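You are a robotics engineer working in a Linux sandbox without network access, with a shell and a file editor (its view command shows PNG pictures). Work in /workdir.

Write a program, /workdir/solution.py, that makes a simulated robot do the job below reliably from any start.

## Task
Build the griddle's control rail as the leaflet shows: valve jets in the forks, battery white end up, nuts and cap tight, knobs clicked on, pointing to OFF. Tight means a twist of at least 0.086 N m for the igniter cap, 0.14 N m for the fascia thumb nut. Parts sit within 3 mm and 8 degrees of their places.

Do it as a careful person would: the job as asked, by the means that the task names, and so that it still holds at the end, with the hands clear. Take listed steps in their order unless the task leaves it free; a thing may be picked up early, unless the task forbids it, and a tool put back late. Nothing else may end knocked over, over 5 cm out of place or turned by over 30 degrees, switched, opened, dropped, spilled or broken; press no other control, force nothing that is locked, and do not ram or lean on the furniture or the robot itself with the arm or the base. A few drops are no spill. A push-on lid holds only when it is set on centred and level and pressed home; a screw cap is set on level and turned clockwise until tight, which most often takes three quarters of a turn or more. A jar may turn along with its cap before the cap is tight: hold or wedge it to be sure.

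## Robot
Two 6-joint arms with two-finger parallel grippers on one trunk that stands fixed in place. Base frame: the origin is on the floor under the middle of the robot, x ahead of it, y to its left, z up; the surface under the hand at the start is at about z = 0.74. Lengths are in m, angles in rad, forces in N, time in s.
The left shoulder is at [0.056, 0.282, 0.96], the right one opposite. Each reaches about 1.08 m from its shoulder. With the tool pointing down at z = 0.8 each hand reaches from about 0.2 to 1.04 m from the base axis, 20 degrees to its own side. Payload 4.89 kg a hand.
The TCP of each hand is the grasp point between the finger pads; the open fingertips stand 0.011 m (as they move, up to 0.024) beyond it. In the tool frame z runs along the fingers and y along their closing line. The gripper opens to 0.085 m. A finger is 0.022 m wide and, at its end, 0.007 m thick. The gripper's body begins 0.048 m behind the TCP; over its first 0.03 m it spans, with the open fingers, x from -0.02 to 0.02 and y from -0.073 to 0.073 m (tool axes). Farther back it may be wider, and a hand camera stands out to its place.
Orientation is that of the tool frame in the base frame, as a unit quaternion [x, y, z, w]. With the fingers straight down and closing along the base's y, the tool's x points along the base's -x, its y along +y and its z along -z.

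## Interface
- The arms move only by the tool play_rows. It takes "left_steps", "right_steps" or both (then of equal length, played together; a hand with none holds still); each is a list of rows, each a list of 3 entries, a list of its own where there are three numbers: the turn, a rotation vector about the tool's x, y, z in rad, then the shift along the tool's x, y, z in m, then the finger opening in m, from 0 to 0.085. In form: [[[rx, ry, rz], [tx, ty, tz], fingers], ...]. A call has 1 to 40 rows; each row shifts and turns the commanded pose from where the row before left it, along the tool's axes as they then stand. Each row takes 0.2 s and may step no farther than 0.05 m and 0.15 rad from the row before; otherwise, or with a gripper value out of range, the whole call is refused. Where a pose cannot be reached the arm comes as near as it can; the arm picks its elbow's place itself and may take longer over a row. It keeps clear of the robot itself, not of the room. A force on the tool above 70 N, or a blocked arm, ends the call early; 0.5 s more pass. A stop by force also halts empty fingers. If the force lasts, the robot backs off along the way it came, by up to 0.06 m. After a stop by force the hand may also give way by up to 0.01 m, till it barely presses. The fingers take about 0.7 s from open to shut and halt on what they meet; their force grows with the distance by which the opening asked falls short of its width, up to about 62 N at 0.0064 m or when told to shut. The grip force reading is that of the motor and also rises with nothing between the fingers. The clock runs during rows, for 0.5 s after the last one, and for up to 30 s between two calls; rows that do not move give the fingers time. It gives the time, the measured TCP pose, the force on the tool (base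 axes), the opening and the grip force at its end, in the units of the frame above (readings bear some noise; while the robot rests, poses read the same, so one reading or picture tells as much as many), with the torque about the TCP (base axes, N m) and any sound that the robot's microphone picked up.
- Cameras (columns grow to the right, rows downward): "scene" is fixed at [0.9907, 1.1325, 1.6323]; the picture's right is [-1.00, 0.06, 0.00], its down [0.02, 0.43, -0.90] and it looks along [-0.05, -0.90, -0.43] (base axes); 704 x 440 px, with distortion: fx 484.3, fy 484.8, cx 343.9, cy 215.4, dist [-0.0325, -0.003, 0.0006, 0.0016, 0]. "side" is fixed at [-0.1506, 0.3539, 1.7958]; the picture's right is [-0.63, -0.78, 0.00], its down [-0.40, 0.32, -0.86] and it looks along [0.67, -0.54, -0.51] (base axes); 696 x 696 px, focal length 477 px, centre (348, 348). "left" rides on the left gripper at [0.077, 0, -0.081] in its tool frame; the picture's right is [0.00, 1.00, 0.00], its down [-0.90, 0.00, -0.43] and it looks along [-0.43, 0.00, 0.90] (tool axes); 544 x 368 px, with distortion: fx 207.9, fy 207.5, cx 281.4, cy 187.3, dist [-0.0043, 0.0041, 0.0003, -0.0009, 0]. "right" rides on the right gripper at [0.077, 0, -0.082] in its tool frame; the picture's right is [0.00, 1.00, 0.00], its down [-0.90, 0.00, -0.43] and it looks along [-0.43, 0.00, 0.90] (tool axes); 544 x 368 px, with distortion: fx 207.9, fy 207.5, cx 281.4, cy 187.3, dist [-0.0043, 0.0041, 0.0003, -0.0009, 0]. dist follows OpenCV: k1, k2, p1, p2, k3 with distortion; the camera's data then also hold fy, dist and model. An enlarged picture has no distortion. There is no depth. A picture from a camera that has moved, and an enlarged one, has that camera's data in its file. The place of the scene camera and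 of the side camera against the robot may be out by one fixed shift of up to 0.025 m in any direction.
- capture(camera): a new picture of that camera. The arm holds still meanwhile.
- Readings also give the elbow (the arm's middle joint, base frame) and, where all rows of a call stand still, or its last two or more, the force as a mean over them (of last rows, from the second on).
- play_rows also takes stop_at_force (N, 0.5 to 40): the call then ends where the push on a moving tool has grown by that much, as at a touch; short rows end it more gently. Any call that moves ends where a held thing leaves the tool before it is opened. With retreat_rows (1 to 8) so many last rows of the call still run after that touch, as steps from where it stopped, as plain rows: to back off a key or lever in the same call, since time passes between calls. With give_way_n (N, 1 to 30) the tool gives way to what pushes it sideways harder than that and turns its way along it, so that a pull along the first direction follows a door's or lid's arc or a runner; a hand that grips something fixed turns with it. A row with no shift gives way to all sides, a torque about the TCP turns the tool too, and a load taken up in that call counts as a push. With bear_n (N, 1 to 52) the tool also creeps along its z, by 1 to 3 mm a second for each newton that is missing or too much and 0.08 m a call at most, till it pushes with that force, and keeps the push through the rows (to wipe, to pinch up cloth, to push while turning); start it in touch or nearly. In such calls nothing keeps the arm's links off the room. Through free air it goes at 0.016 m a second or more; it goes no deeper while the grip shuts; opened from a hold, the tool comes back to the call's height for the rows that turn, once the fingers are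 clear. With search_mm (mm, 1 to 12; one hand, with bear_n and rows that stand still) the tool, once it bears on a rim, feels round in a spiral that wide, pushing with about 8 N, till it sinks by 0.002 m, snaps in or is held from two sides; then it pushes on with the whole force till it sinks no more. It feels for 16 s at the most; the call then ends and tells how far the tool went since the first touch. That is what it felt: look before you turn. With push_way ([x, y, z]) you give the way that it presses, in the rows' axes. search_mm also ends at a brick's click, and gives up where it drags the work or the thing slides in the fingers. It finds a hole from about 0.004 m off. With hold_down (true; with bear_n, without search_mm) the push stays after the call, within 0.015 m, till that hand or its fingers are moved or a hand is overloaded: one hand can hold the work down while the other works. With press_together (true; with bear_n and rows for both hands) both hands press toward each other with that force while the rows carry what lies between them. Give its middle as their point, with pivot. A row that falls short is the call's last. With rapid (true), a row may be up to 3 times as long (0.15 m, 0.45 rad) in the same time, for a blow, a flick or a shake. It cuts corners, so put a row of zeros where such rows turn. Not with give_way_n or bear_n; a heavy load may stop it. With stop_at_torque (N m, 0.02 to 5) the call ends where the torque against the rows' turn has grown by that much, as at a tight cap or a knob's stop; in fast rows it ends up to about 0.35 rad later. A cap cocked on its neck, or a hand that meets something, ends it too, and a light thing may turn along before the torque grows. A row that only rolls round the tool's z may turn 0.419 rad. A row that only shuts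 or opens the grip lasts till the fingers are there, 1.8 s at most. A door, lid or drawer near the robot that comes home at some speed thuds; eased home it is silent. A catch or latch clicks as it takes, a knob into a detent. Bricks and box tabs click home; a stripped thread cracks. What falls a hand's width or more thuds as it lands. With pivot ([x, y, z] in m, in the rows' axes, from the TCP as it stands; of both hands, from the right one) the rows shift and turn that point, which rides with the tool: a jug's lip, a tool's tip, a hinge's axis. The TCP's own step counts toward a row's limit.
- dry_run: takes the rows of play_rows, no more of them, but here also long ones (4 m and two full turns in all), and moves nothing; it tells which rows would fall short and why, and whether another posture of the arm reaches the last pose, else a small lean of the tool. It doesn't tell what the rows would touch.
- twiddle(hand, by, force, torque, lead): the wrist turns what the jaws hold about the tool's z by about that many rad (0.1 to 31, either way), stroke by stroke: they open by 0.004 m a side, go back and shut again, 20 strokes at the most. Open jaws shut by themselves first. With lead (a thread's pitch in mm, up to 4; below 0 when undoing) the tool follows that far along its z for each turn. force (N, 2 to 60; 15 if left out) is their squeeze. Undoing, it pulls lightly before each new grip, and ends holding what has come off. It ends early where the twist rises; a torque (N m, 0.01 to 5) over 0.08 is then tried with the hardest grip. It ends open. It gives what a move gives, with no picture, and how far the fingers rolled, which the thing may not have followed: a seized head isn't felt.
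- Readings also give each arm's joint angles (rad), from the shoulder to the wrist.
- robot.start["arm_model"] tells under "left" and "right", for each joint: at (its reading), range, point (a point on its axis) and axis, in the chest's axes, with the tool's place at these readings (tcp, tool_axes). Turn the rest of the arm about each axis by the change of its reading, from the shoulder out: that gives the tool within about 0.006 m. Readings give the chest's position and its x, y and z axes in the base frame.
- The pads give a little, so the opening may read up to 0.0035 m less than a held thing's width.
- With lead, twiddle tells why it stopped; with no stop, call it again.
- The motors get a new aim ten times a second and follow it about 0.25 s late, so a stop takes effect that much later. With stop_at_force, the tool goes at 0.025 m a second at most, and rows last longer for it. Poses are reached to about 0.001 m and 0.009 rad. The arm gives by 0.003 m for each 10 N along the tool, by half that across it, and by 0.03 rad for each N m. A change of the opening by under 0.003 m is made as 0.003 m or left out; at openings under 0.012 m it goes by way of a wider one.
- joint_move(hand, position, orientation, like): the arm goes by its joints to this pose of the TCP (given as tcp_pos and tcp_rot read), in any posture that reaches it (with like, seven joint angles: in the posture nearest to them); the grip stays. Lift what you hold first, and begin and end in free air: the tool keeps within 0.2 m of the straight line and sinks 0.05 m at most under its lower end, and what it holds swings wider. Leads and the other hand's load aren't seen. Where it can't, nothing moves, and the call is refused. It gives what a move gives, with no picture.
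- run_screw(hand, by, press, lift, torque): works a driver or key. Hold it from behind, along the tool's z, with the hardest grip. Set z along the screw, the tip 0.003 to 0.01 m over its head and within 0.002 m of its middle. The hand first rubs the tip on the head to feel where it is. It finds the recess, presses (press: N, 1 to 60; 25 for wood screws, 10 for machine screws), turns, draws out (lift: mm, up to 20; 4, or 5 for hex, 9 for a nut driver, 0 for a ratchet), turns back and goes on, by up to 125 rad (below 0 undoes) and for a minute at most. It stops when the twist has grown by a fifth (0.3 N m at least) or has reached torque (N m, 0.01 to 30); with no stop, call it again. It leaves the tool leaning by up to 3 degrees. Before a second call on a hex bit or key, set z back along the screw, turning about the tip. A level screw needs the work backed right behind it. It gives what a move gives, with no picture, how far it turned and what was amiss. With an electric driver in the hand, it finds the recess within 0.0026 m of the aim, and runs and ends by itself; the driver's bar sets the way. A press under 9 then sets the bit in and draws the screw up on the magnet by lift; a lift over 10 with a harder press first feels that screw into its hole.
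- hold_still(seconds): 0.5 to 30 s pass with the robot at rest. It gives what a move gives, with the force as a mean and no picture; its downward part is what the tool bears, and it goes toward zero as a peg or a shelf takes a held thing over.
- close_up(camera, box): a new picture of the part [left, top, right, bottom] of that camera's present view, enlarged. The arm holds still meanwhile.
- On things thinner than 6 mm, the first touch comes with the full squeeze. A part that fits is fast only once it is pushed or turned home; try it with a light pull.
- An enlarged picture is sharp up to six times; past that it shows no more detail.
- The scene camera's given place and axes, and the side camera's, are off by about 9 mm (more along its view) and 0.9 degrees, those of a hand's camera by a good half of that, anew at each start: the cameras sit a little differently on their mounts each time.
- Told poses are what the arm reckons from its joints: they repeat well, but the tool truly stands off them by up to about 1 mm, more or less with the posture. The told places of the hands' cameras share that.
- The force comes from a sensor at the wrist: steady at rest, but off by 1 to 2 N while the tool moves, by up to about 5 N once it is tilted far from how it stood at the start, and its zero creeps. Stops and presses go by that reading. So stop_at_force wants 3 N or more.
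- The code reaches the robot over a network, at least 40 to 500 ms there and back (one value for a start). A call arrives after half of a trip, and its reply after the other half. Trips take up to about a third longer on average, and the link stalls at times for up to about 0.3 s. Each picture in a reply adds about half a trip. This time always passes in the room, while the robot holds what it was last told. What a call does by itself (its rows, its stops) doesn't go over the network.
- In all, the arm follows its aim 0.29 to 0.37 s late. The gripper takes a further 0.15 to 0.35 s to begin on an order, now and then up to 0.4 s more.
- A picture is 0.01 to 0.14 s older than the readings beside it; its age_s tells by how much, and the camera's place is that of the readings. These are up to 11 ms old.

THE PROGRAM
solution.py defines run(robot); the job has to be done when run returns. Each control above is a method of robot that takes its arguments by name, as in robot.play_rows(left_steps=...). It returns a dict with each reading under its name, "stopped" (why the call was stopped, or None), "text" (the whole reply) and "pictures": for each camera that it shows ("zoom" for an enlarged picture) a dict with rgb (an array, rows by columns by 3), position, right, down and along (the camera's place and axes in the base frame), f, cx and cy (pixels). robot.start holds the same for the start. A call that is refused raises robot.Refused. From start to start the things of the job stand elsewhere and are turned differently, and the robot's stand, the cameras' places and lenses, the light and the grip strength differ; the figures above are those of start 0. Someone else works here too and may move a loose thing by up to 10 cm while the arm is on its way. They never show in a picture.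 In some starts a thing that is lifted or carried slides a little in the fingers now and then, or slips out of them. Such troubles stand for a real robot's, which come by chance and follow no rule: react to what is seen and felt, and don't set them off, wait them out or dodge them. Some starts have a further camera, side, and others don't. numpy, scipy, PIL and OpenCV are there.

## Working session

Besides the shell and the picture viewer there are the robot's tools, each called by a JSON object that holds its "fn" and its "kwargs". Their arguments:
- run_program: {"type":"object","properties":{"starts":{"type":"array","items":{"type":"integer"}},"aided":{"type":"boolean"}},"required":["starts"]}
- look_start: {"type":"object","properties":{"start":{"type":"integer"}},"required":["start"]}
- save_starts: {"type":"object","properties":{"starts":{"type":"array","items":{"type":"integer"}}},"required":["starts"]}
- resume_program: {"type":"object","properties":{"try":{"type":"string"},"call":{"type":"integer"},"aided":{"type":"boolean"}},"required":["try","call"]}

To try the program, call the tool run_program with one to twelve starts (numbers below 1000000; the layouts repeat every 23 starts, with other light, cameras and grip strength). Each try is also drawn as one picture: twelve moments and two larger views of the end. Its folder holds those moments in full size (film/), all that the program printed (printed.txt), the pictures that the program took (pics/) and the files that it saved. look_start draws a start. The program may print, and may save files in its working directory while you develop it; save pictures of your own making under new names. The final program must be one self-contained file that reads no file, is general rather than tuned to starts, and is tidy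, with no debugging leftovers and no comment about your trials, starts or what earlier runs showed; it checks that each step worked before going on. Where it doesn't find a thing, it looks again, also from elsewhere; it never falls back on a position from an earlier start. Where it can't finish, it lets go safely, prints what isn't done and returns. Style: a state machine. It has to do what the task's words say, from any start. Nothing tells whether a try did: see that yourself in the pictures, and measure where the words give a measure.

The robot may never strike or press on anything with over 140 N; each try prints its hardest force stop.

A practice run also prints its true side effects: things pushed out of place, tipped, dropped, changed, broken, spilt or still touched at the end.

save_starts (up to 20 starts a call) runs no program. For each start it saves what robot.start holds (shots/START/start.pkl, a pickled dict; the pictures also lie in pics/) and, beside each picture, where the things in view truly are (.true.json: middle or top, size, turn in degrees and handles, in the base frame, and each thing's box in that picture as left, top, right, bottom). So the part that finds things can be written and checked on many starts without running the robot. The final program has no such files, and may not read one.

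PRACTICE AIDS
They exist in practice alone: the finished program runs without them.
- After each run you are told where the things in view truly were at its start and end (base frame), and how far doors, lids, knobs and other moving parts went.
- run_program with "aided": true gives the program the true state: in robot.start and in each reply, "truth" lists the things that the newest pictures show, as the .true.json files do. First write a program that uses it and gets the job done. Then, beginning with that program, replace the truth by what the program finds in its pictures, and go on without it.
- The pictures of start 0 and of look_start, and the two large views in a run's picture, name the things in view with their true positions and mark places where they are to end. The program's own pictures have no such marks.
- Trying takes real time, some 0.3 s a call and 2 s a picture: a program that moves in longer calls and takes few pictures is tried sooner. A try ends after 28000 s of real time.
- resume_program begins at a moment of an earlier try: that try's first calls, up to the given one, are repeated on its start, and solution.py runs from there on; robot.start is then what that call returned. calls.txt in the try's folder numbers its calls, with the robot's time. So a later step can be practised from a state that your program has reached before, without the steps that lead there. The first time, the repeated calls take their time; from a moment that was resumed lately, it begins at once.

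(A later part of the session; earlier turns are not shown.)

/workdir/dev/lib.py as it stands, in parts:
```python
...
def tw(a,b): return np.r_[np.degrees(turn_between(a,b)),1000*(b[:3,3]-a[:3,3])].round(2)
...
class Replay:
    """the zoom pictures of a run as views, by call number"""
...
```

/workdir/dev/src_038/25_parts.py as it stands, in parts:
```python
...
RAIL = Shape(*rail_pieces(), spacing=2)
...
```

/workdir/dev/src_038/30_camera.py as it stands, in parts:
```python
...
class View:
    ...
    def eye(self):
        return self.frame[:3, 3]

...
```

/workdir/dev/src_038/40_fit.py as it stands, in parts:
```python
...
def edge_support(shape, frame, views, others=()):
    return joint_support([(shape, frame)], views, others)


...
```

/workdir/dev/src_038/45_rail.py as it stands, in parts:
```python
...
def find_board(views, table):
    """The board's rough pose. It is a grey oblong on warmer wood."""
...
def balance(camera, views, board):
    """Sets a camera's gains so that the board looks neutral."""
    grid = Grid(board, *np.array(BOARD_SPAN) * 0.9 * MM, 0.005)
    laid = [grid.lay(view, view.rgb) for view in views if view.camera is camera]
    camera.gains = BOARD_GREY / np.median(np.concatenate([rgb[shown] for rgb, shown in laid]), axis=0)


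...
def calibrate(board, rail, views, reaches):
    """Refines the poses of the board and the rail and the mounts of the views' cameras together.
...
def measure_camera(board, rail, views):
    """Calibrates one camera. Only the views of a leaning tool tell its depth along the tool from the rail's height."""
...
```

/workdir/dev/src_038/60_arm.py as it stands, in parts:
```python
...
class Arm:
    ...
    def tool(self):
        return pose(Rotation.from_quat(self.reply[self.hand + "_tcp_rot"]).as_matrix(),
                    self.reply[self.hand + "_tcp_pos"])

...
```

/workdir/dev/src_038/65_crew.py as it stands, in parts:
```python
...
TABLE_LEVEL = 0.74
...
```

View /tmp/m.png

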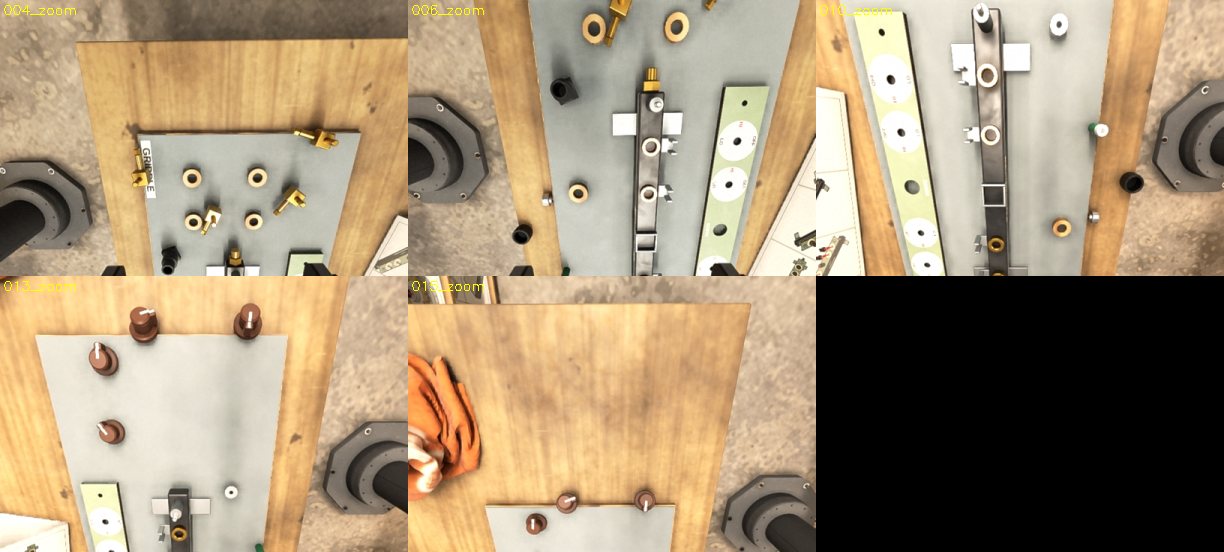

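```bash
cd /workdir/runs; grep -n -A60 "SETBACK the fingers did not close" 038_start160/log.txt | grep -E "HAVE|inspect|still" | cut -c1-200; grep -n -E "rough|gauge" 038_start143/log.txt | cut -c1-220; for d in 037_* 038_*; do grep -h -E "rough" $d/log.txt | cut -c1-40 | tr '\n' ' '; done; echo; grep -c "not seen clearly" 0{26,27,28,33,37,38}_*/log.txt | grep -v ":0"; cat ../dev/src/45_rail.py
```

```text
819-[467]    > hold_still r {'seconds': 0.5} [ 935.5 -403.7  850.2] F [ 0.1 -0.3  0. ] M [0.03 0.01 0.  ] w 0.0348 
835-[480] still there knob [ 880.7 -444.9  760.3] yaw -161.7 tilt 32.7 s 0.80 0.7478
836-[480] still there knob [ 749.1 -447.5  760.1] yaw 83.4 tilt 25.8 s 0.79 0.7927
841-[484] inspect [ 0.8591 -0.3785  0.7644] ['knob'] knob [ 866.2 -378.   765.3] yaw -79.8 tilt 0.0 s 0.79
842-[484] HAVE knob [ 880.7 -444.9  760.3] yaw -161.7 tilt 32.7 s 0.80
843-[484] HAVE knob [ 749.1 -447.5  760.1] yaw 83.4 tilt 25.8 s 0.79
844-[484] HAVE knob [ 866.2 -378.   765.3] yaw -79.8 tilt 0.0 s 0.79
14:[12] rough 0.8118
29:[26] gauge right [0.7961 0.035  0.7517] [0.7958 0.0312 0.7517] [0.75 0.68 0.71 0.69 0.69 0.66 0.7 ] [ 0.0006 -0.0032  0.0012]
45:[41] gauge left [0.7999 0.039  0.7419] [0.8003 0.0404 0.7419] [0.19 0.37 0.22 0.76 0.36 0.48 0.79] [-0.0026 -0.0006  0.0184]
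62:[54] rough 0.7826
77:[68] gauge right [0.7959 0.035  0.752 ] [0.7963 0.0321 0.752 ] [0.76 0.71 0.7  0.7  0.72 0.64 0.72] [ 0.0004 -0.0032  0.0011]
93:[83] gauge left [0.7966 0.0354 0.7531] [0.7978 0.0376 0.7531] [0.76 0.69 0.61 0.73 0.75 0.68 0.77] [-0.0066  0.0064  0.0093]
[12] rough 0.8541 [12] rough 0.7718 [12] rough 0.8567 [12] rough 0.8347 [12] rough 0.8269 [12] rough 0.8206 [12] rough 0.844 [12] rough 0.8451 [12] rough 0.7067 [12] rough 0.7889 [12] rough 0.8314 [12] rough 0.817 [12] rough 0.8588 [12] rough 0.8281 [12] rough 0.8506 [12] rough 0.8118 [54] rough 0.7826 [12] rough 0.8422 [12] rough 0.8456 [12] rough 0.8144 [12] rough 0.7613 
033_start113/log.txt:1
038_start143/log.txt:1

# --------------------------------------------------------------------------
# Finding the board and the rail, and measuring the cameras against them
# --------------------------------------------------------------------------

class Grid:
    """A level grid over the bench, on which pictures are laid side by side."""

    def __init__(self, frame, x_span, y_span, pitch):
        self.pitch = pitch
        self.local = np.stack(np.meshgrid(np.arange(*x_span, pitch), np.arange(*y_span, pitch), [0.0],
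                                          indexing="ij"), axis=-1)[:, :, 0]
        self.points = carry(frame, self.local)

    def lay(self, view, image):
        """An image of the view, of any size, as it falls on the grid, and the cells that it shows."""
        pixels, _ = view.project(self.points)
        inside = np.all((pixels > 1) & (pixels < view.size - 2), axis=-1)
        hidden = View.sample(cv2.dilate(view.outlines(view.blockers), np.ones((9, 9), np.uint8)), pixels)
        return View.sample(image, (pixels + 0.5) * image.shape[1] / view.size[0] - 0.5), inside & (hidden == 0)

    def mosaic(self, views, images):
        laid = [self.lay(view, image.astype(np.float32)) for view, image in zip(views, images)]
        return sum(image * shown for image, shown in laid) / np.maximum(sum(shown for _, shown in laid), 1)

    def best_fit(self, image, pattern, reach, yaws):
        """The match and the pose at which a pattern, a function of its own x and y, fits an image on the grid best."""
        half = int(reach / self.pitch)
        x, y = np.mgrid[-half:half + 1, -half:half + 1] * self.pitch
        best = -np.inf, None
        for yaw in yaws:
            kernel = pattern(x * np.cos(yaw) + y * np.sin(yaw), y * np.cos(yaw) - x * np.sin(yaw)).astype(np.float32)
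            match = cv2.filter2D(image.astype(np.float32), -1, kernel / np.abs(kernel).sum(),
                                 borderType=cv2.BORDER_CONSTANT)
            if match.max() > best[0]:
                best = float(match.max()), pose(turn(Z, yaw), self.points.reshape(-1, 3)[match.argmax()])
        return best


def disc(radius):
    size = 2 * max(1, int(round(radius))) + 1
    return cv2.getStructuringElement(cv2.MORPH_ELLIPSE, (size, size))


def within(x, y, spans, margin=0.0):
    (x_low, x_high), (y_low, y_high) = np.array(spans) * MM
    return (x > x_low - margin) & (x < x_high + margin) & (y > y_low - margin) & (y < y_high + margin)


def off_sockets(x, y):
    return np.min([np.hypot(x, y - socket * MM) for socket in SOCKETS], axis=0)


def find_board(views, table):
    """The board's rough pose. It is a grey oblong on warmer wood."""
    grid = Grid(pose(None, (0, 0, table + BOARD_HEIGHT)), (0.4, 1.25), (-0.9, 0.9), 0.005)
    colours = {view: colours_of(view.rgb) for view in views}
    coolest = {}
    for camera in {view.camera for view in views}:
        laid = [grid.lay(view, colours[view]) for view in views if view.camera is camera]
        lit = np.concatenate([image[shown & (image[..., 2] > -0.4)] for image, shown in laid])
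        coolest[camera] = np.percentile(lit[:, 0] - lit[:, 1], 10)
    grey = [np.clip(1.5 - (colours[view] @ [1, -1, 0] - coolest[view.camera]) / 0.16, -1, 1) for view in views]
    match, frame = grid.best_fit(
        grid.mosaic(views, grey),
        lambda x, y: 2.0 * within(x, y, BOARD_SPAN) - within(x, y, BOARD_SPAN, 0.04) - within(x, y, BOARD_SPAN, -0.04),
        0.52, np.radians(np.arange(-30, 31, 2)))
    if match < 0.4:
        raise Setback("the board was not found")
    return frame


def balance(camera, views, board):
    """Sets a camera's gains so that the board looks neutral."""
    grid = Grid(board, *np.array(BOARD_SPAN) * 0.9 * MM, 0.005)
    laid = [grid.lay(view, view.rgb) for view in views if view.camera is camera]
    camera.gains = BOARD_GREY / np.median(np.concatenate([rgb[shown] for rgb, shown in laid]), axis=0)


def find_bar(views, board):
    """The bare rail's rough pose, by its long dark bar with the four brass sockets."""
    top = BAR_TOP + 6 * MM
    grid = Grid(shifted(board, top * Z), (-0.2, 0.22), (-0.45, 0.45), 0.003)
    colours = [colours_of(view.balanced()) for view in views]
    dark = grid.mosaic(views, [np.clip(-image[..., 2] / 0.3, 0, 1) for image in colours])
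    warm = grid.mosaic(views, [np.clip(image @ [1, -1, 0] / 0.4 - 0.2, 0, 1) for image in colours])
    brass = cv2.morphologyEx(warm, cv2.MORPH_TOPHAT, disc(6))

    def pattern(x, y):
        bar, around = within(x, y, BAR_SPAN) - 2.5 * (off_sockets(x, y) < 0.012), within(x, y, BAR_SPAN, 0.015)
        return bar - around * bar.sum() / around.sum()

    match, frame = grid.best_fit(dark - 2 * brass, pattern, 0.24, np.radians(np.arange(-50, 51, 1)))
    trace("bar", match, tw(np.eye(4), frame))  #dev
    if match < 0.12:
        raise Setback("the rail was not found")
    return shifted(frame, -top * Z)


MOUNT_SLACK = slack(0.012, 0.012, 0.005, 0.008)
RAIL_SLACK = slack(0.001, 0.03, 0.02, 0.01)
LEVEL_MOTIONS = [2, 3, 4]


def calibrate(board, rail, views, reaches):
    """Refines the poses of the board and the rail and the mounts of the views' cameras together.

    The unknowns are a twist of the rail with the board, a level one of the board alone, and one for each camera.
    """
    cameras = list(dict.fromkeys(view.camera for view in views))
    spreads = np.concatenate([RAIL_SLACK, RAIL_SLACK[LEVEL_MOTIONS]] + [MOUNT_SLACK] * len(cameras))
    for reach in reaches:
        terms = []
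        for view, (shape, frame) in itertools.product(views, ((RAIL, rail), (MAT, board))):
            match = Edges.of(shape, frame, view, [(RAIL, rail)] * (shape is MAT)).seek(reach * MM)
            rates = [match.rates(rail), match.rates(board)[:, LEVEL_MOTIONS] * (shape is MAT)]
            rates += [-match.rates(view.frame) * (camera is view.camera) for camera in cameras]
            terms.append((match, np.hstack(rates)))
        so_far = np.concatenate([turn_between(np.eye(4), rail) * [1, 1, 0], np.zeros(6)] + [
            np.r_[turn_between(np.eye(4), camera.correction), camera.correction[:3, 3]] for camera in cameras])
        change = robust_step(terms, so_far, spreads, reach)
        board = rail @ twisted(change[:6]) @ inverse(rail) @ board @ twisted(np.r_[0, 0, change[6:9], 0])
        rail = rail @ twisted(change[:6])
        for camera, twist in zip(cameras, change[9:].reshape(-1, 6)):
            camera.correction = camera.correction @ twisted(twist)
    return board, rail


def measure_camera(board, rail, views):
    """Calibrates one camera. Only the views of a leaning tool tell its depth along the tool from the rail's height."""
    camera = views[0].camera
    leaning = [view for view in views if view.tool[2, 2] > -0.99]
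    board, rail = calibrate(board, rail, [view for view in views if view not in leaning], (12, 9, 6, 4, 3, 2, 1.3, 1))
    level = camera.correction

    def sink(depth):
        camera.correction = shifted(level, depth * camera.mount[2, :3])
        return shifted(board, -depth * Z), shifted(rail, -depth * Z)

    depth = max(np.arange(-24, 25) * MM, key=lambda depth: edge_support(RAIL, sink(depth)[1], leaning))
    return calibrate(*sink(depth), views, (2, 1.5, 1, 0.8, 0.6, 0.6))
```

```bash
cd /workdir/dev; cat lib.py; cat exp/devlog.py; cat src/30_camera.py; cat src/40_fit.py
```

```text
"""dev helpers: loads the sources into this namespace"""
import glob as _g, pickle, time, sys
for _f in sorted(_g.glob('/workdir/dev/src/*.py')):
    exec(compile(open(_f).read(), _f, 'exec'))
np.set_printoptions(precision=4, suppress=True, linewidth=160)
def load(n):
    d=pickle.load(open(f'/workdir/data/{n}.pkl','rb')); s=d['start']
    cams={h:Camera(s['pictures'][h],pose(Rotation.from_quat(s[h+'_tcp_rot']).as_matrix(),s[h+'_tcp_pos'])) for h in HANDS}
    for v in d['views']: v['view']=View(v['picture'],cams[v['hand']],v['opening'])
    d['cams']=cams
    return d
def tile(ims,cols,out='/tmp/m.png',scale=1.0,labels=None):
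    ims=[cv2.resize(np.ascontiguousarray(i),None,fx=scale,fy=scale,interpolation=cv2.INTER_AREA if scale<1 else cv2.INTER_CUBIC) for i in ims]
    H=max(i.shape[0] for i in ims);W=max(i.shape[1] for i in ims)
    o=np.zeros(((len(ims)+cols-1)//cols*H,cols*W,3),np.uint8)
    for k,i in enumerate(ims):
        if labels: cv2.putText(i,str(labels[k]),(3,14),0,0.45,(255,255,0),1)
        o[k//cols*H:k//cols*H+i.shape[0],k%cols*W:k%cols*W+i.shape[1]]=i
    cv2.imwrite(out,o[:,:,::-1])
def overlay(view,items,zoom=1,others=()):
    im=cv2.resize(view.rgb,None,fx=zoom,fy=zoom,interpolation=cv2.INTER_CUBIC) if zoom!=1 else view.rgb.copy()
    for shape,frame in items:
        e=Edges.of(shape,frame,view,others).seek(0.7*MM)
        for p,s in zip((e.pixels+0.5)*zoom-0.5,e.support()):
            cv2.circle(im,tuple(np.round(p*16).astype(int)),16,(0,255,0) if s>0.5 else (255,0,255),-1,cv2.LINE_AA,4)
    return im
def load_cal(n):
    d=load(n); q,cal=pickle.load(open('/workdir/data/cal.pk','rb'))
    for h in HANDS: d['cams'][h].correction=cal[n,h]
    return d
def hulls(view,shape,frame,im=None):
    im=view.rgb.copy() if im is None else im
    for s in shape.solids:
        p,z=view.project(carry(frame,s.corners))
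        if z.min()>0.005: cv2.polylines(im,[cv2.convexHull(np.round(p).astype(np.int32))],True,(0,255,0),1)
    return im
def load2(n):
    d=load(n); cal=pickle.load(open('/workdir/data/cal2.pk','rb'))
    for h in HANDS: _,d['cams'][h].correction,d['cams'][h].gains=cal[n,h]
    d['rail']=pose(None,[*cal[n,'right'][0][:2,3],0.752]); return d
def tw(a,b): return np.r_[np.degrees(turn_between(a,b)),1000*(b[:3,3]-a[:3,3])].round(2)
def trace(*a): pass
def describe(p): return p and f"{p.kind.name} {np.round(carry(p.frame,(p.kind.shape.corners.min(0)+p.kind.shape.corners.max(0))/2)*1000,1)} yaw {np.degrees(np.arctan2(p.frame[1,0],p.frame[0,0])):.1f} tilt {np.degrees(p.tilt):.1f} s {p.score:.2f}"
import json as _json
def snap(*a): pass
def run_views(run,state):
    """views of a run's zoom pictures (in order), with the calibration of a saved state"""
    s=pickle.load(open(state,'rb')); cams=[]
    for c in s['cams']:
        cam=Camera.__new__(Camera); cam.mount,cam.correction,cam.gains,cam.focal,cam.middle,cam.size=c; cams.append(cam)
    return s,cams,sorted(_g.glob(f'/workdir/runs/{run}/pics/*_zoom.png'))
def view_of(path,cam,opening):
    j=_json.load(open(path[:-4]+'.json')); j['rgb']=cv2.imread(path)[...,::-1]; return View(j,cam,opening)
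def run_pics(run,state='state1.pk'):
    """{call number: (path, camera)} of a run's zoom pictures, and the state"""
    s,cams,paths=run_views(run,f'/workdir/runs/{run}/{state}')
    log=[l for l in open(f'/workdir/runs/{run}/log.txt')]; out={}; k=0; w={'l':.085,'r':.085}
    import re
    for l in log:
        m=re.match(r'\[(\d+)\]    [.>] \S+ ([lr]) .* w ([\d.]+)',l)
        if m: w[m[2]]=float(m[3])
        m=re.match(r'\[(\d+)\]    \* close_up (\w+)',l)
        if m: out[int(m[1])]=(paths[k],cams[m[2]=='right'],w[m[2][0]]); k+=1
    return (lambda n: view_of(*out[n])),s
def keep(*a,**k): pass
def kept(path):
    d=pickle.load(open(path,'rb')); cam=Camera.__new__(Camera); cam.mount,cam.correction,cam.gains,cam.focal,cam.middle,cam.size=d['cam']; T=d['told']
    d['view']=View(dict(rgb=cv2.imdecode(d['png'],1),right=T[:3,0],down=T[:3,1],along=T[:3,2],position=T[:3,3],f=d['focal'],cx=d['middle'][0]+.5,cy=d['middle'][1]+.5),cam,d['opening']); return d
import re as _re, os as _os
class Replay:
    """the zoom pictures of a run as views, by call number"""
    def __init__(s,run):
        s.dir=f'/workdir/runs/{run}'; n=int(run.split('start')[1])
        st=pickle.load(open(s.dir+'/start.pk' if _os.path.exists(s.dir+'/start.pk') else f'/workdir/shots/{n}/start.pkl','rb'))
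        class R: start=st
        s.crew=Crew(R); s.cams={a.hand:a.camera for a in s.crew.arms}
        paths=sorted(_g.glob(s.dir+'/pics/*_zoom.png'),key=lambda p:int(_os.path.basename(p).split('_')[0])); s.shots={}; k=0; w={'l':.085,'r':.085}
        s.log=open(s.dir+'/log.txt').read().splitlines()
        for l in s.log:
            m=_re.match(r'\[(\d+)\]    [.>] \S+ ([lr]) .* w ([\d.]+)',l)
            if m: w[m[2]]=float(m[3])
            m=_re.match(r'\[(\d+)\]    \* close_up (\w+)',l)
            if m and k<len(paths): s.shots[int(m[1])]=(paths[k],s.cams[m[2]],w[m[2][0]]); k+=1
    def __call__(s,a,b=None): return view_of(*s.shots[a]) if b is None else [s(n) for n in s.shots if a<=n<=b]
    def state(s,name):
        d=pickle.load(open(f'{s.dir}/{name}.pk','rb'))
        for a,c in zip(s.crew.arms,d['cams']): a.camera.correction,a.camera.gains=c[1],c[2]
        b=s.crew.bench=Bench.__new__(Bench); b.board,b.rail,b.table_span=d['board'],d['rail'],d['span']
        b.shunned=[]; b.loose=[Part(KINDS[n],f) for n,f in d['loose']]; b.fitted=[Part(KINDS[n],f) for n,f in d['fitted']]
        return b
def truth_of(*a): pass
NAMES={'gas valve':'valve','igniter barrel':'barrel','control fascia':'fascia','fascia thumb nut':'nut','igniter battery':'battery','igniter cap':'cap','burner knob':'knob'}
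def first_survey(run):
    """calibrated first survey of a run: replay, bench, views, truth (cached)"""
    r=Replay(run); path=r.dir+'/cal.pk'; calls=list(r.shots); sv=[r(n) for n in calls[:5]]
    if not _os.path.exists(path):
        board=find_board(sv,TABLE_LEVEL)
        for c in r.cams.values(): balance(c,sv,board)
        board,rail=calibrate(board,board,sv,(16,12,9,6,4,3)); out=[]
        g=[r(n) for n in calls[5:19]]
        for h in ('right','left'): out.append(measure_camera(board,rail,[v for v in g+sv if v.camera is r.cams[h]]))
        rail=flattened(blend(out[0][1],out[1][1],0.5),(out[0][1][2,3]+out[1][1][2,3])/2)
        b=Bench(flattened(blend(out[0][0],out[1][0],0.5),rail[2,3]),rail,sv)
        pickle.dump(dict(board=b.board,rail=b.rail,span=b.table_span,loose=[],fitted=[],cams=[(0,r.cams[h].correction,r.cams[h].gains) for h in HANDS]),open(path,'wb'))
    b=r.state('cal')
    T=eval(next(l for l in r.log if ' truth [' in l).split(' truth ')[1])
    return r,b,sv,[(NAMES[t[0]],np.array(t[1]),t[3]) for t in T if t[0] in NAMES]

# ---- dev only ----
import pickle, re, time as _time, os as _os
np.set_printoptions(precision=4, suppress=True, linewidth=200)
_log=open('log.txt','w',buffering=1); _n=[0]
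def trace(*a): print(f'[{_n[0]}]',*[round(float(x),4) if isinstance(x,(float,np.floating)) else x for x in a],file=_log)
def tw(a,b): return np.r_[np.degrees(turn_between(a,b)),1000*(b[:3,3]-a[:3,3])].round(2)
def describe(p):
    if p is None: return 'none'
    return f"{p.kind.name} {np.round(carry(p.frame,(p.kind.shape.corners.min(0)+p.kind.shape.corners.max(0))/2)*1000,1)} yaw {np.degrees(np.arctan2(p.frame[1,0],p.frame[0,0])):.1f} tilt {np.degrees(p.tilt):.1f} s {p.score:.2f}"
class Logged:
    def __init__(s,r): s.r=r; s.start=r.start; s.Refused=r.Refused; s.truth=r.start.get('truth'); pickle.dump({**r.start,'pictures':{h:{**r.start['pictures'][h],'rgb':np.zeros(r.start['pictures'][h]['rgb'].shape[:2]+(0,))} for h in HANDS if h in r.start.get('pictures',{})}},open('start.pk','wb'))
    def __getattr__(s,name):
        f=getattr(s.r,name)
        def g(**k):
            _n[0]+=1; r=f(**k)
            if 'truth' in r: s.truth=r['truth']
            h=k.get('hand') or k.get('camera') or ('left' if 'left_steps' in k else 'right')
            o={a:b for a,b in k.items() if not a.endswith('_steps') and a not in('hand','camera','push_way')}
            if name in('close_up','capture'): trace('   *',name,h,f"t={r.get('time')}"); return r
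            loud=name!='play_rows' or o or r['stopped']
            txt=' | '.join(l for l in r['text'].splitlines() if l and not l.startswith(('left_','right_','time','chest','truth','left joints allow','right joints allow')))
            trace('   >' if loud else '   .',name if name!='play_rows' else len(k.get(h+'_steps',[])),h[0],o or '',np.round(np.array(r[h+'_tcp_pos'])*1000,1),'F',np.round(r[h+'_ft_force'],1),'M',np.round(r[h+'_moment'],2),'w',r[h+'_opening'],re.sub(r'head pan, tilt: \[[^]]*\]|; the commanded pose[^|]*','',txt)[:500])
            return r
        return g
def save_state(crew,name='state.pk',**more):
    b=crew.bench
    pickle.dump(dict(board=b.board,rail=b.rail,span=b.table_span,loose=[(p.kind.name,p.frame) for p in b.loose],fitted=[(p.kind.name,p.frame) for p in b.fitted],
        cams=[(a.camera.mount,a.camera.correction,a.camera.gains,a.camera.focal,a.camera.middle,a.camera.size) for a in crew.arms],kin=[a.kinematics.__dict__ for a in crew.arms],call=_n[0],**more),open(name,'wb'))
    trace('SAVED',name)
def load_state(robot,path):
    s=pickle.load(open(path,'rb')); crew=Crew.__new__(Crew); crew.arms=[]; crew.surveys=1
    rep=robot.hold_still(seconds=0.5)
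    for h,c,k in zip(HANDS,s['cams'],s['kin']):
        a=Arm.__new__(Arm); a.robot,a.hand,a.reply=robot,h,rep; a.kinematics=Kinematics.__new__(Kinematics); a.kinematics.__dict__=k
        a.aim,a.doubt,a.opening,a.side,a.held=a.tool,1.0,min(a.width,WIDE_OPEN),(1 if h=='left' else -1),None; a.heard=''; a.off_centre=0.0
        a.camera=Camera.__new__(Camera); a.camera.mount,a.camera.correction,a.camera.gains,a.camera.focal,a.camera.middle,a.camera.size=c; crew.arms.append(a)
    b=crew.bench=Bench.__new__(Bench); b.board,b.rail,b.table_span=s.get('board',s['rail']),s['rail'],s['span']
    b.shunned=[]; b.loose=[Part(KINDS[n],f) for n,f in s['loose']]; b.fitted=[Part(KINDS[n],f) for n,f in s['fitted']]
    _n[0]=s['call']+1
    return crew,s
def snap(name,view,items):
    im=view.rgb.copy()
    for k,(shape,frame) in enumerate(items):
        e=Edges.of(shape,frame,view,items[:k]+items[k+1:]).seek(0.7*MM)
        for p,s in zip(e.pixels,e.support()): cv2.circle(im,tuple(np.round(p*16).astype(int)),14,(0,255,0) if s>0.5 else (255,0,255),-1,cv2.LINE_AA,4)
    cv2.imwrite(f'{name}_{_n[0]}.jpg',im[...,::-1])
def truth_of(robot,*names):
    trace('truth',[(t['name'],t['centre'],t.get('yaw'),t.get('tilt'),t.get('foot_top_z')) for t in robot.truth or [] if any(n in t['name'] for n in names)])
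def hh(arm,seat): return round(1000*height_over(arm,seat),2), (1000*((arm.tool@arm.held.frame)[:2,3]-seat[:2,3])).round(2), np.degrees(turn_between(seat,arm.tool@arm.held.frame)).round(2)

def keep(name,view,**k):
    c=view.camera
    pickle.dump(dict(png=cv2.imencode('.png',view.rgb)[1],told=view.told,focal=view.focal,middle=view.middle,opening=view.opening,cam=(c.mount,c.correction,c.gains,c.focal,c.middle,c.size),**k),open(f'{name}_{_n[0]}.pk','wb'))

# --------------------------------------------------------------------------
# Cameras
# --------------------------------------------------------------------------

def told_pose(picture):
    axes = np.array([picture["right"], picture["down"], picture["along"]], float).T
    return pose(Rotation.from_matrix(axes).as_matrix(), picture["position"])


class Camera:
    """A hand's camera, with the measured correction of its mount and the gains that undo its colour cast."""

    def __init__(self, picture, tool):
        self.mount = inverse(tool) @ told_pose(picture)
        self.correction, self.gains = np.eye(4), np.ones(3)
        self.focal, self.middle = picture["f"], np.array([picture["cx"], picture["cy"]])
        self.size = np.array(picture["rgb"].shape[1::-1])

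    def box_round(self, tool, points):
        """The part of the camera's view that holds the points."""
        local = carry(inverse(tool @ self.mount @ self.correction), points)
        pixels = np.clip(self.middle + self.focal * local[:, :2] / np.maximum(local[:, 2:], 0.02), 0, self.size)
        half = max(np.max(np.ptp(pixels, axis=0) / self.size), 1 / 6) * self.size / 2
        middle = np.clip((pixels.min(axis=0) + pixels.max(axis=0)) / 2, half, self.size - half)
        return np.round(np.concatenate([middle - half, middle + half])).astype(int).tolist()

    def tool_for(self, centre, distance, heading, slant, lean=0.0):
        """The tool pose from which the camera sees a point at that distance, heading and angle off the vertical."""
        rotation = turn(Z, heading) @ TOOL_DOWN @ turn(Y, -lean)
        sight = turn(Z, heading) @ [np.sin(slant), 0, -np.cos(slant)]
        return pose(rotation, centre - distance * sight - rotation @ self.mount[:3, 3])


class View:
    """One undistorted picture with the place it was taken from."""

    def __init__(self, picture, camera, opening):
        self.rgb = np.ascontiguousarray(picture["rgb"])
        self.camera, self.opening = camera, opening
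        self.told = told_pose(picture)
        self.tool = self.told @ inverse(camera.mount)
        self.focal = float(picture["f"])
        self.middle = np.array([picture["cx"], picture["cy"]]) - 0.5
        self.size = np.array(self.rgb.shape[1::-1])
        self.tones = cv2.GaussianBlur(np.log(self.rgb.astype(np.float32) + BLACK_LEVEL), (0, 0), 0.7)
        self.blockers = [(gripper_shape(opening, fingers_only=True), self.tool)]

    @property
    def frame(self):
        return self.told @ self.camera.correction

    @property
    def eye(self):
        return self.frame[:3, 3]

    def project(self, points):
        """Pixels and depths of points in the base frame."""
        local = carry(inverse(self.frame), points)
        depth = np.maximum(local[..., 2], 1e-3)
        return self.middle + self.focal * local[..., :2] / depth[..., None], depth

    def on_level(self, pixels, level):
        """Where the pixels' lines of sight meet a level plane."""
        pixels = np.asarray(pixels, float)
        rays = np.concatenate([(pixels - self.middle) / self.focal, np.ones(pixels.shape[:-1] + (1,))], axis=-1)
        rays = rays @ self.frame[:3, :3].T
        return self.eye + rays * (level - self.eye[2]) / np.minimum(rays[..., 2:], -1e-3)

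    def shows(self, points, border=3, others=()):
        """Whether points lie in the picture and behind neither the gripper nor other things."""
        pixels, _ = self.project(points)
        shown = np.all((pixels > border) & (pixels < self.size - 1 - border), axis=1)
        for shape, frame in [*self.blockers, *others]:
            back = inverse(frame)
            shown[shown] = ~shape.hides(carry(back, points[shown]), carry(back, self.eye))
        return shown

    def balanced(self):
        """The picture without colour cast, at an even exposure."""
        rgb = (self.rgb * self.camera.gains).astype(np.float32)
        return rgb * (BOARD_GREY / max(np.percentile(rgb[::3, ::3, 1], 65), 1.0))

    def outlines(self, things, zoom=1.0):
        """A mask of the pixels that shapes at their poses cover."""
        mask = np.zeros(np.round(self.size[::-1] * zoom).astype(int), np.uint8)
        for shape, frame in things:
            for solid in shape.solids:
                pixels, depth = self.project(carry(frame, solid.corners))
                if depth.min() > 0.01:
                    corners = np.clip((pixels + 0.5) * zoom - 0.5, -4000, 4000)
                    cv2.fillConvexPoly(mask, cv2.convexHull(np.round(corners * 4).astype(np.int32)), 1, shift=2)
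        return mask

    @staticmethod
    def sample(image, pixels):
        pixels = np.asarray(pixels, np.float32)
        grid = pixels if pixels.ndim == 3 else pixels[None]
        values = cv2.remap(image, grid[..., 0], grid[..., 1], cv2.INTER_LINEAR, borderMode=cv2.BORDER_REPLICATE)
        return values if pixels.ndim == 3 else values[0]


# --------------------------------------------------------------------------
# Fitting shapes to the edges in pictures
# --------------------------------------------------------------------------

FAINT_EDGE = 0.012


@dataclass
class Edges:
    """A shape's edge samples in one view, and where the picture's edges lie across them."""
    view: View
    points: np.ndarray
    pixels: np.ndarray
    normals: np.ndarray
    scale: np.ndarray
    outline: np.ndarray
    offsets: np.ndarray = None
    strengths: np.ndarray = None

    @classmethod
    def of(cls, shape, frame, view, others=()):
        index, outline = shape.seen_edges(carry(inverse(frame), view.eye))
        points = carry(frame, shape.edge_points[index])
        pixels, depth = view.project(points)
        runs = view.project(points + MM * shape.tangents[index] @ frame[:3, :3].T)[0] - pixels
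        lengths = np.linalg.norm(runs, axis=1)
        scale = view.focal / depth
        kept = view.shows(points, others=others) & (lengths > 0.3 * MM * scale)
        normals = runs[kept, ::-1] * [1, -1] / lengths[kept, None]
        return cls(view, points[kept], pixels[kept], normals, scale[kept], outline[kept])

    def seek(self, reach, shift=(0, 0)):
        """Finds the likeliest edge within reach of each sample."""
        self.offsets, self.strengths = np.zeros((2, len(self.points)))
        if not len(self.points):
            return self
        span = max(reach * self.scale.mean(), 1.5)
        step = max(0.7, span / 10)
        steps = step * np.arange(-int(span / step) - 3, int(span / step) + 4)
        across = (self.pixels + shift)[:, None] + steps[:, None] * self.normals[:, None]
        along = (self.normals[:, ::-1] * [1, -1])[:, None] * max(1.0, 0.3 * MM * self.scale.mean())
        profile = sum(View.sample(self.view.tones, across + side * along) for side in (-1, 0, 1)) / 3
        slope = np.linalg.norm(profile[:, 2:] - profile[:, :-2], axis=2) / (2 * min(step, 1.2) * np.sqrt(3))
        before, here, after = slope[:, :-2], slope[:, 1:-1], slope[:, 2:]
        worth = np.where((here >= before) & (here > after) & (here > FAINT_EDGE),
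                         np.sqrt(here) * np.exp(-(steps[2:-2] / span) ** 2), 0)
        rows, best = np.arange(len(worth)), worth.argmax(axis=1)
        before, here, after = before[rows, best], here[rows, best], after[rows, best]
        fine = 0.5 * (before - after) / np.minimum(before - 2 * here + after, -1e-9)
        self.offsets = steps[2:-2][best] + step * np.clip(fine, -0.5, 0.5) + self.normals @ shift
        self.strengths = np.where(worth[rows, best] > 0, here / (here + 3 * FAINT_EDGE), 0)
        return self

    def weights(self, spread):
        """Robust weights, given how far off a true edge may still be."""
        sigma = np.hypot(0.5, spread * self.scale)
        return self.strengths / (sigma ** 2 * (1 + (self.offsets / sigma) ** 2) ** 2)

    def rates(self, frame):
        """How the offsets follow a turn and a shift of the shape, about and along a frame's axes."""
        camera = self.view.frame
        slope = (self.pixels - self.view.middle) / self.view.focal
        pull = np.column_stack([self.normals, -np.sum(self.normals * slope, axis=1)]) * self.scale[:, None]
        pull = pull @ camera[:3, :3].T @ frame[:3, :3]
        return np.hstack([np.cross(carry(inverse(frame), self.points), pull), pull])

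    def support(self):
        """For each sample, how well an edge bears it out, from 0 to 1."""
        sigma = np.hypot(0.9, 0.3 * MM * self.scale)
        return np.minimum(1, 1.6 * self.strengths) * np.exp(-0.5 * (self.offsets / sigma) ** 2)


def edges_of(bodies, views, others):
    return [Edges.of(*body, view, [*others, *bodies[:index], *bodies[index + 1:]])
            for index, body in enumerate(bodies) for view in views]


def moved(bodies, motion):
    return [(shape, motion @ frame) for shape, frame in bodies]


def twisted(twist):
    return pose(turn(twist[:3]), twist[3:])


def slack(tilt, yaw, across, height):
    """How far a pose may be from its guess: radians about, and metres along, the axes of its frame."""
    return np.array([tilt, tilt, yaw, across, across, height])


FREE = slack(0.5, 0.5, 0.02, 0.02)
EDGE_TRUST = 0.1


def robust_step(terms, so_far, spreads, reach):
    """The change of some unknowns that best closes the offsets of edges, each given with its rates.

    The unknowns, which have changed so far already, are held to their spreads.
    """
    total = np.zeros(len(spreads))
    for share in (1.0, 0.55, 0.3):
        matrix, vector = np.diag(spreads ** -2.0), -(so_far + total) / spreads ** 2
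        for match, rates in terms:
            weighted = rates.T * EDGE_TRUST * match.weights(share * reach * MM)
            matrix, vector = matrix + weighted @ rates, vector + weighted @ match.offsets
        change = np.linalg.solve(matrix, vector)
        total += change
        for match, rates in terms:
            match.offsets = match.offsets - rates @ change
    return total


def displacement(bodies, anchor, views, freedom, reaches, others=()):
    """The one motion, about an anchor, that brings the edges of shapes at their poses onto those of the views.

    Reaches are in millimetres.
    """
    twist, motion = np.zeros(6), np.eye(4)
    for reach in reaches:
        matches = [match.seek(reach * MM) for match in edges_of(moved(bodies, motion), views, others)]
        pivot = shifted(anchor, anchor[:3, :3] @ twist[3:])
        twist = twist + robust_step([(match, match.rates(pivot)) for match in matches], twist, freedom, reach)
        motion = anchor @ twisted(twist) @ inverse(anchor)
    return motion


def fit(shape, guess, views, freedom=FREE, reaches=(3, 2, 1.2, 0.8, 0.6), axes=None, others=()):
    """Moves a shape from the guess until its edges lie on those of the views."""
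    anchor = pose(guess[:3, :3] if axes is None else axes, carry(guess, shape.centre))
    return displacement([(shape, guess)], anchor, views, freedom, reaches, others) @ guess


def joint_support(bodies, views, others=()):
    """The share of the edges of shapes at their poses that the views bear out; outlines count double."""
    matches = [match.seek(0.7 * MM) for match in edges_of(bodies, views, others)]
    weights = np.concatenate([1.0 + match.outline for match in matches])
    return float(np.concatenate([match.support() for match in matches]) @ weights / max(weights.sum(), 30))


def edge_support(shape, frame, views, others=()):
    return joint_support([(shape, frame)], views, others)


def even_support(shape, frame, views, others):
    """The same with all directions in a view counting about alike, since one straight shadow proves little."""
    supports, weights = [], []
    for match in edges_of([(shape, frame)], views, others):
        supports.append(match.seek(0.7 * MM).support())
        weights.append((1.0 + match.outline) / np.sum((match.normals @ match.normals.T) ** 16, axis=1).clip(8))
    return float(np.concatenate(supports) @ np.concatenate(weights) / max(np.concatenate(weights).sum(), 3))
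```

```bash
cd /workdir/dev; cat > _a.py <<'E'
from lib import *
for run in ('038_start143','033_start113'):
    r=Replay(run); calls=list(r.shots); sv=[r(n) for n in calls[:5]]
    print(run,[l[:150] for l in r.log if 'gauge' in l])
    board=find_board(sv,TABLE_LEVEL)
    for c in r.cams.values(): balance(c,sv,board)
    board,rail=calibrate(board,board,sv,(16,12,9,6,4,3))
    print('rough',rail[:3,3],[tw(np.eye(4),c.correction) for c in r.cams.values()])
    g=[r(n) for n in calls[5:19]]
    for h in ('right','left'):
        cam=r.cams[h]; views=[v for v in g+sv if v.camera is cam]
        leaning=[v for v in views if v.tool[2,2]>-0.99]; lv=[v for v in views if v not in leaning]
        b,rl=board,rail
        for reach in (12, 9, 6, 4, 3, 2, 1.3, 1):
            b,rl=calibrate(b,rl,lv,(reach,))
            print(h,reach,rl[:3,3],tw(np.eye(4),cam.correction),np.round([edge_support(RAIL,rl,[v]) for v in lv],2))
        board,rail=measure_camera(board,rail,views) if 0 else (board,rail)
E
python3 _a.py
```

```text
038_start143 ['[26] gauge right [0.7961 0.035  0.7517] [0.7958 0.0312 0.7517] [0.75 0.68 0.71 0.69 0.69 0.66 0.7 ] [ 0.0006 -0.0032  0.0012]', '[41] gauge left [0.7999 0.039  0.7419] [0.8003 0.0404 0.7419] [0.19 0.37 0.22 0.76 0.36 0.48 0.79] [-0.0026 -0.0006  0.0184]', '[68] gauge right [0.7959 0.035  0.752 ] [0.7963 0.0321 0.752 ] [0.76 0.71 0.7  0.7  0.72 0.64 0.72] [ 0.0004 -0.0032  0.0011]', '[83] gauge left [0.7966 0.0354 0.7531] [0.7978 0.0376 0.7531] [0.76 0.69 0.61 0.73 0.75 0.68 0.77] [-0.0066  0.0064  0.0093]']
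rough [0.8016 0.0418 0.756 ] [array([ 0.03, -0.2 ,  0.2 , -1.6 ,  2.22,  5.06]), array([-0.07, -0.05, -0.16, -1.62,  2.93,  1.23])]
right 12 [0.7998 0.0403 0.7548] [ 0.04  0.19  0.04 -1.58  1.77  1.32] [0.29 0.31 0.18 0.64 0.32 0.8  0.73 0.  ]
right 9 [0.7982 0.0385 0.7549] [ 0.09  0.31  0.05 -0.76  0.55  0.71] [0.31 0.35 0.22 0.68 0.31 0.8  0.72 0.  ]
right 6 [0.7973 0.0369 0.7551] [ 0.15  0.41  0.06 -0.34 -0.44 -0.47] [0.44 0.38 0.28 0.68 0.43 0.8  0.73 0.  ]
right 4 [0.7965 0.0358 0.7553] [ 0.19  0.46  0.09  0.12 -1.03 -1.26] [0.55 0.46 0.36 0.68 0.6  0.8  0.72 0.  ]
right 3 [0.7961 0.0352 0.7554] [ 0.19  0.44  0.06  0.6  -1.4  -1.88] [0.76 0.7  0.65 0.69 0.7  0.8  0.71 0.  ]
right 2 [0.7961 0.0351 0.7556] [ 0.19  0.44  0.04  0.64 -1.43 -2.  ] [0.76 0.7  0.69 0.69 0.7  0.8  0.72 0.  ]
right 1.3 [0.7961 0.0351 0.7555] [ 0.21  0.43  0.03  0.65 -1.38 -2.02] [0.76 0.7  0.69 0.69 0.7  0.8  0.72 0.  ]
right 1 [0.7961 0.0351 0.7555] [ 0.21  0.43  0.03  0.67 -1.4  -1.94] [0.76 0.69 0.69 0.69 0.7  0.8  0.72 0.  ]
left 12 [0.8006 0.0401 0.7564] [-0.13 -0.18  0.18 -2.94  3.22  4.04] [0.26 0.33 0.21 0.56 0.36 0.84 0.83]
left 9 [0.7997 0.0393 0.7564] [-0.08 -0.2   0.17 -3.58  4.24  4.5 ] [0.24 0.33 0.23 0.63 0.32 0.85 0.83]
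left 6 [0.7995 0.0389 0.7566] [-0.01 -0.21  0.17 -3.71  4.98  5.03] [0.21 0.36 0.21 0.65 0.35 0.85 0.84]
left 4 [0.7995 0.0388 0.7568] [ 0.04 -0.22  0.17 -3.63  5.32  5.23] [0.21 0.37 0.21 0.7  0.36 0.85 0.84]
left 3 [0.7995 0.0388 0.7569] [ 0.04 -0.25  0.16 -3.47  5.44  5.26] [0.21 0.37 0.22 0.72 0.35 0.85 0.85]
left 2 [0.7996 0.0388 0.757 ] [ 0.05 -0.28  0.14 -3.29  5.48  5.28] [0.21 0.37 0.22 0.74 0.35 0.85 0.85]
left 1.3 [0.7997 0.0389 0.757 ] [ 0.06 -0.29  0.14 -3.21  5.46  5.38] [0.21 0.37 0.21 0.75 0.34 0.85 0.85]
left 1 [0.7997 0.0389 0.757 ] [ 0.07 -0.29  0.14 -3.18  5.55  5.35] [0.21 0.37 0.22 0.75 0.35 0.85 0.85]
033_start113 ['[26] gauge right [ 0.8463 -0.1145  0.7483] [ 0.8467 -0.1033  0.7483] [0.46 0.38 0.79 0.6  0.49 0.69 0.46] [0.001  0.0029 0.0164]', '[54] gauge right [ 0.8459 -0.1153  0.7516] [ 0.846  -0.1166  0.7516] [0.77 0.77 0.78 0.78 0.77 0.71 0.77] [0.0005 0.0056 0.0131]', '[69] gauge left [ 0.8453 -0.1157  0.7531] [ 0.8461 -0.1118  0.7531] [0.82 0.75 0.75 0.73 0.79 0.69 0.78] [0.0002 0.0035 0.    ]']
rough [ 0.8434 -0.1119  0.7557] [array([-0.16, -0.19, -0.07, -0.62,  0.91, -4.45]), array([-0.04,  0.43, -0.24, -0.68, -0.85,  4.94])]
right 12 [ 0.8428 -0.1112  0.7575] [-0.19  0.29 -0.14  0.67  2.43  3.81] [0.26 0.29 0.21 0.33 0.23 0.46 0.5  0.48 0.24 0.28 0.48 0.53 0.  ]
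right 9 [ 0.8429 -0.1116  0.7573] [-0.25  0.39 -0.11  0.44  4.09  4.3 ] [0.3  0.34 0.26 0.35 0.25 0.51 0.53 0.57 0.3  0.35 0.52 0.54 0.  ]
right 6 [ 0.8433 -0.1125  0.7566] [-0.12  0.32 -0.12  0.8   5.35  5.75] [0.52 0.45 0.28 0.39 0.28 0.54 0.57 0.62 0.5  0.52 0.56 0.54 0.  ]
right 4 [ 0.8435 -0.113   0.7561] [-0.05  0.15 -0.17  1.73  5.95  7.61] [0.67 0.68 0.29 0.41 0.26 0.58 0.57 0.65 0.7  0.7  0.57 0.55 0.  ]
right 3 [ 0.8438 -0.1132  0.7564] [-0.06  0.02 -0.22  2.27  6.27  8.09] [0.79 0.75 0.29 0.48 0.32 0.59 0.6  0.64 0.78 0.77 0.59 0.57 0.  ]
right 2 [ 0.8439 -0.1133  0.7571] [-0.07 -0.01 -0.25  2.36  6.67  7.7 ] [0.79 0.76 0.29 0.49 0.32 0.6  0.61 0.65 0.78 0.77 0.6  0.58 0.  ]
right 1.3 [ 0.8439 -0.1134  0.7578] [-0.07 -0.02 -0.26  2.33  7.06  7.04] [0.79 0.76 0.29 0.5  0.32 0.6  0.62 0.64 0.78 0.77 0.6  0.58 0.  ]
right 1 [ 0.844  -0.1135  0.7582] [-0.07 -0.03 -0.26  2.3   7.25  6.75] [0.79 0.76 0.29 0.49 0.32 0.6  0.62 0.64 0.78 0.77 0.61 0.58 0.  ]
left 12 [ 0.8465 -0.1123  0.7515] [-0.02  0.08 -0.05 -0.26  0.41 -2.57] [0.   0.81 0.   0.86]
left 9 [ 0.8471 -0.1126  0.7498] [ 0.01  0.09 -0.09 -0.11  0.13 -1.2 ] [0.   0.82 0.   0.85]
left 6 [ 0.8472 -0.1128  0.7494] [ 0.01  0.1  -0.08 -0.09  0.02 -0.6 ] [0.   0.82 0.   0.85]
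left 4 [ 0.8471 -0.1127  0.7493] [ 0.02  0.11 -0.08 -0.09 -0.01 -0.45] [0.   0.82 0.   0.86]
left 3 [ 0.847  -0.1127  0.7494] [ 0.02  0.12 -0.08 -0.1  -0.01 -0.44] [0.   0.82 0.   0.86]
left 2 [ 0.8471 -0.1127  0.7496] [-0.    0.14 -0.1  -0.1  -0.01 -0.4 ] [0.   0.82 0.   0.86]
left 1.3 [ 0.8473 -0.1126  0.7497] [ 0.01  0.17 -0.1  -0.1   0.02 -0.5 ] [0.   0.82 0.   0.86]
left 1 [ 0.8473 -0.1124  0.7498] [ 0.02  0.19 -0.1  -0.1   0.02 -0.55] [0.   0.82 0.   0.86]
```

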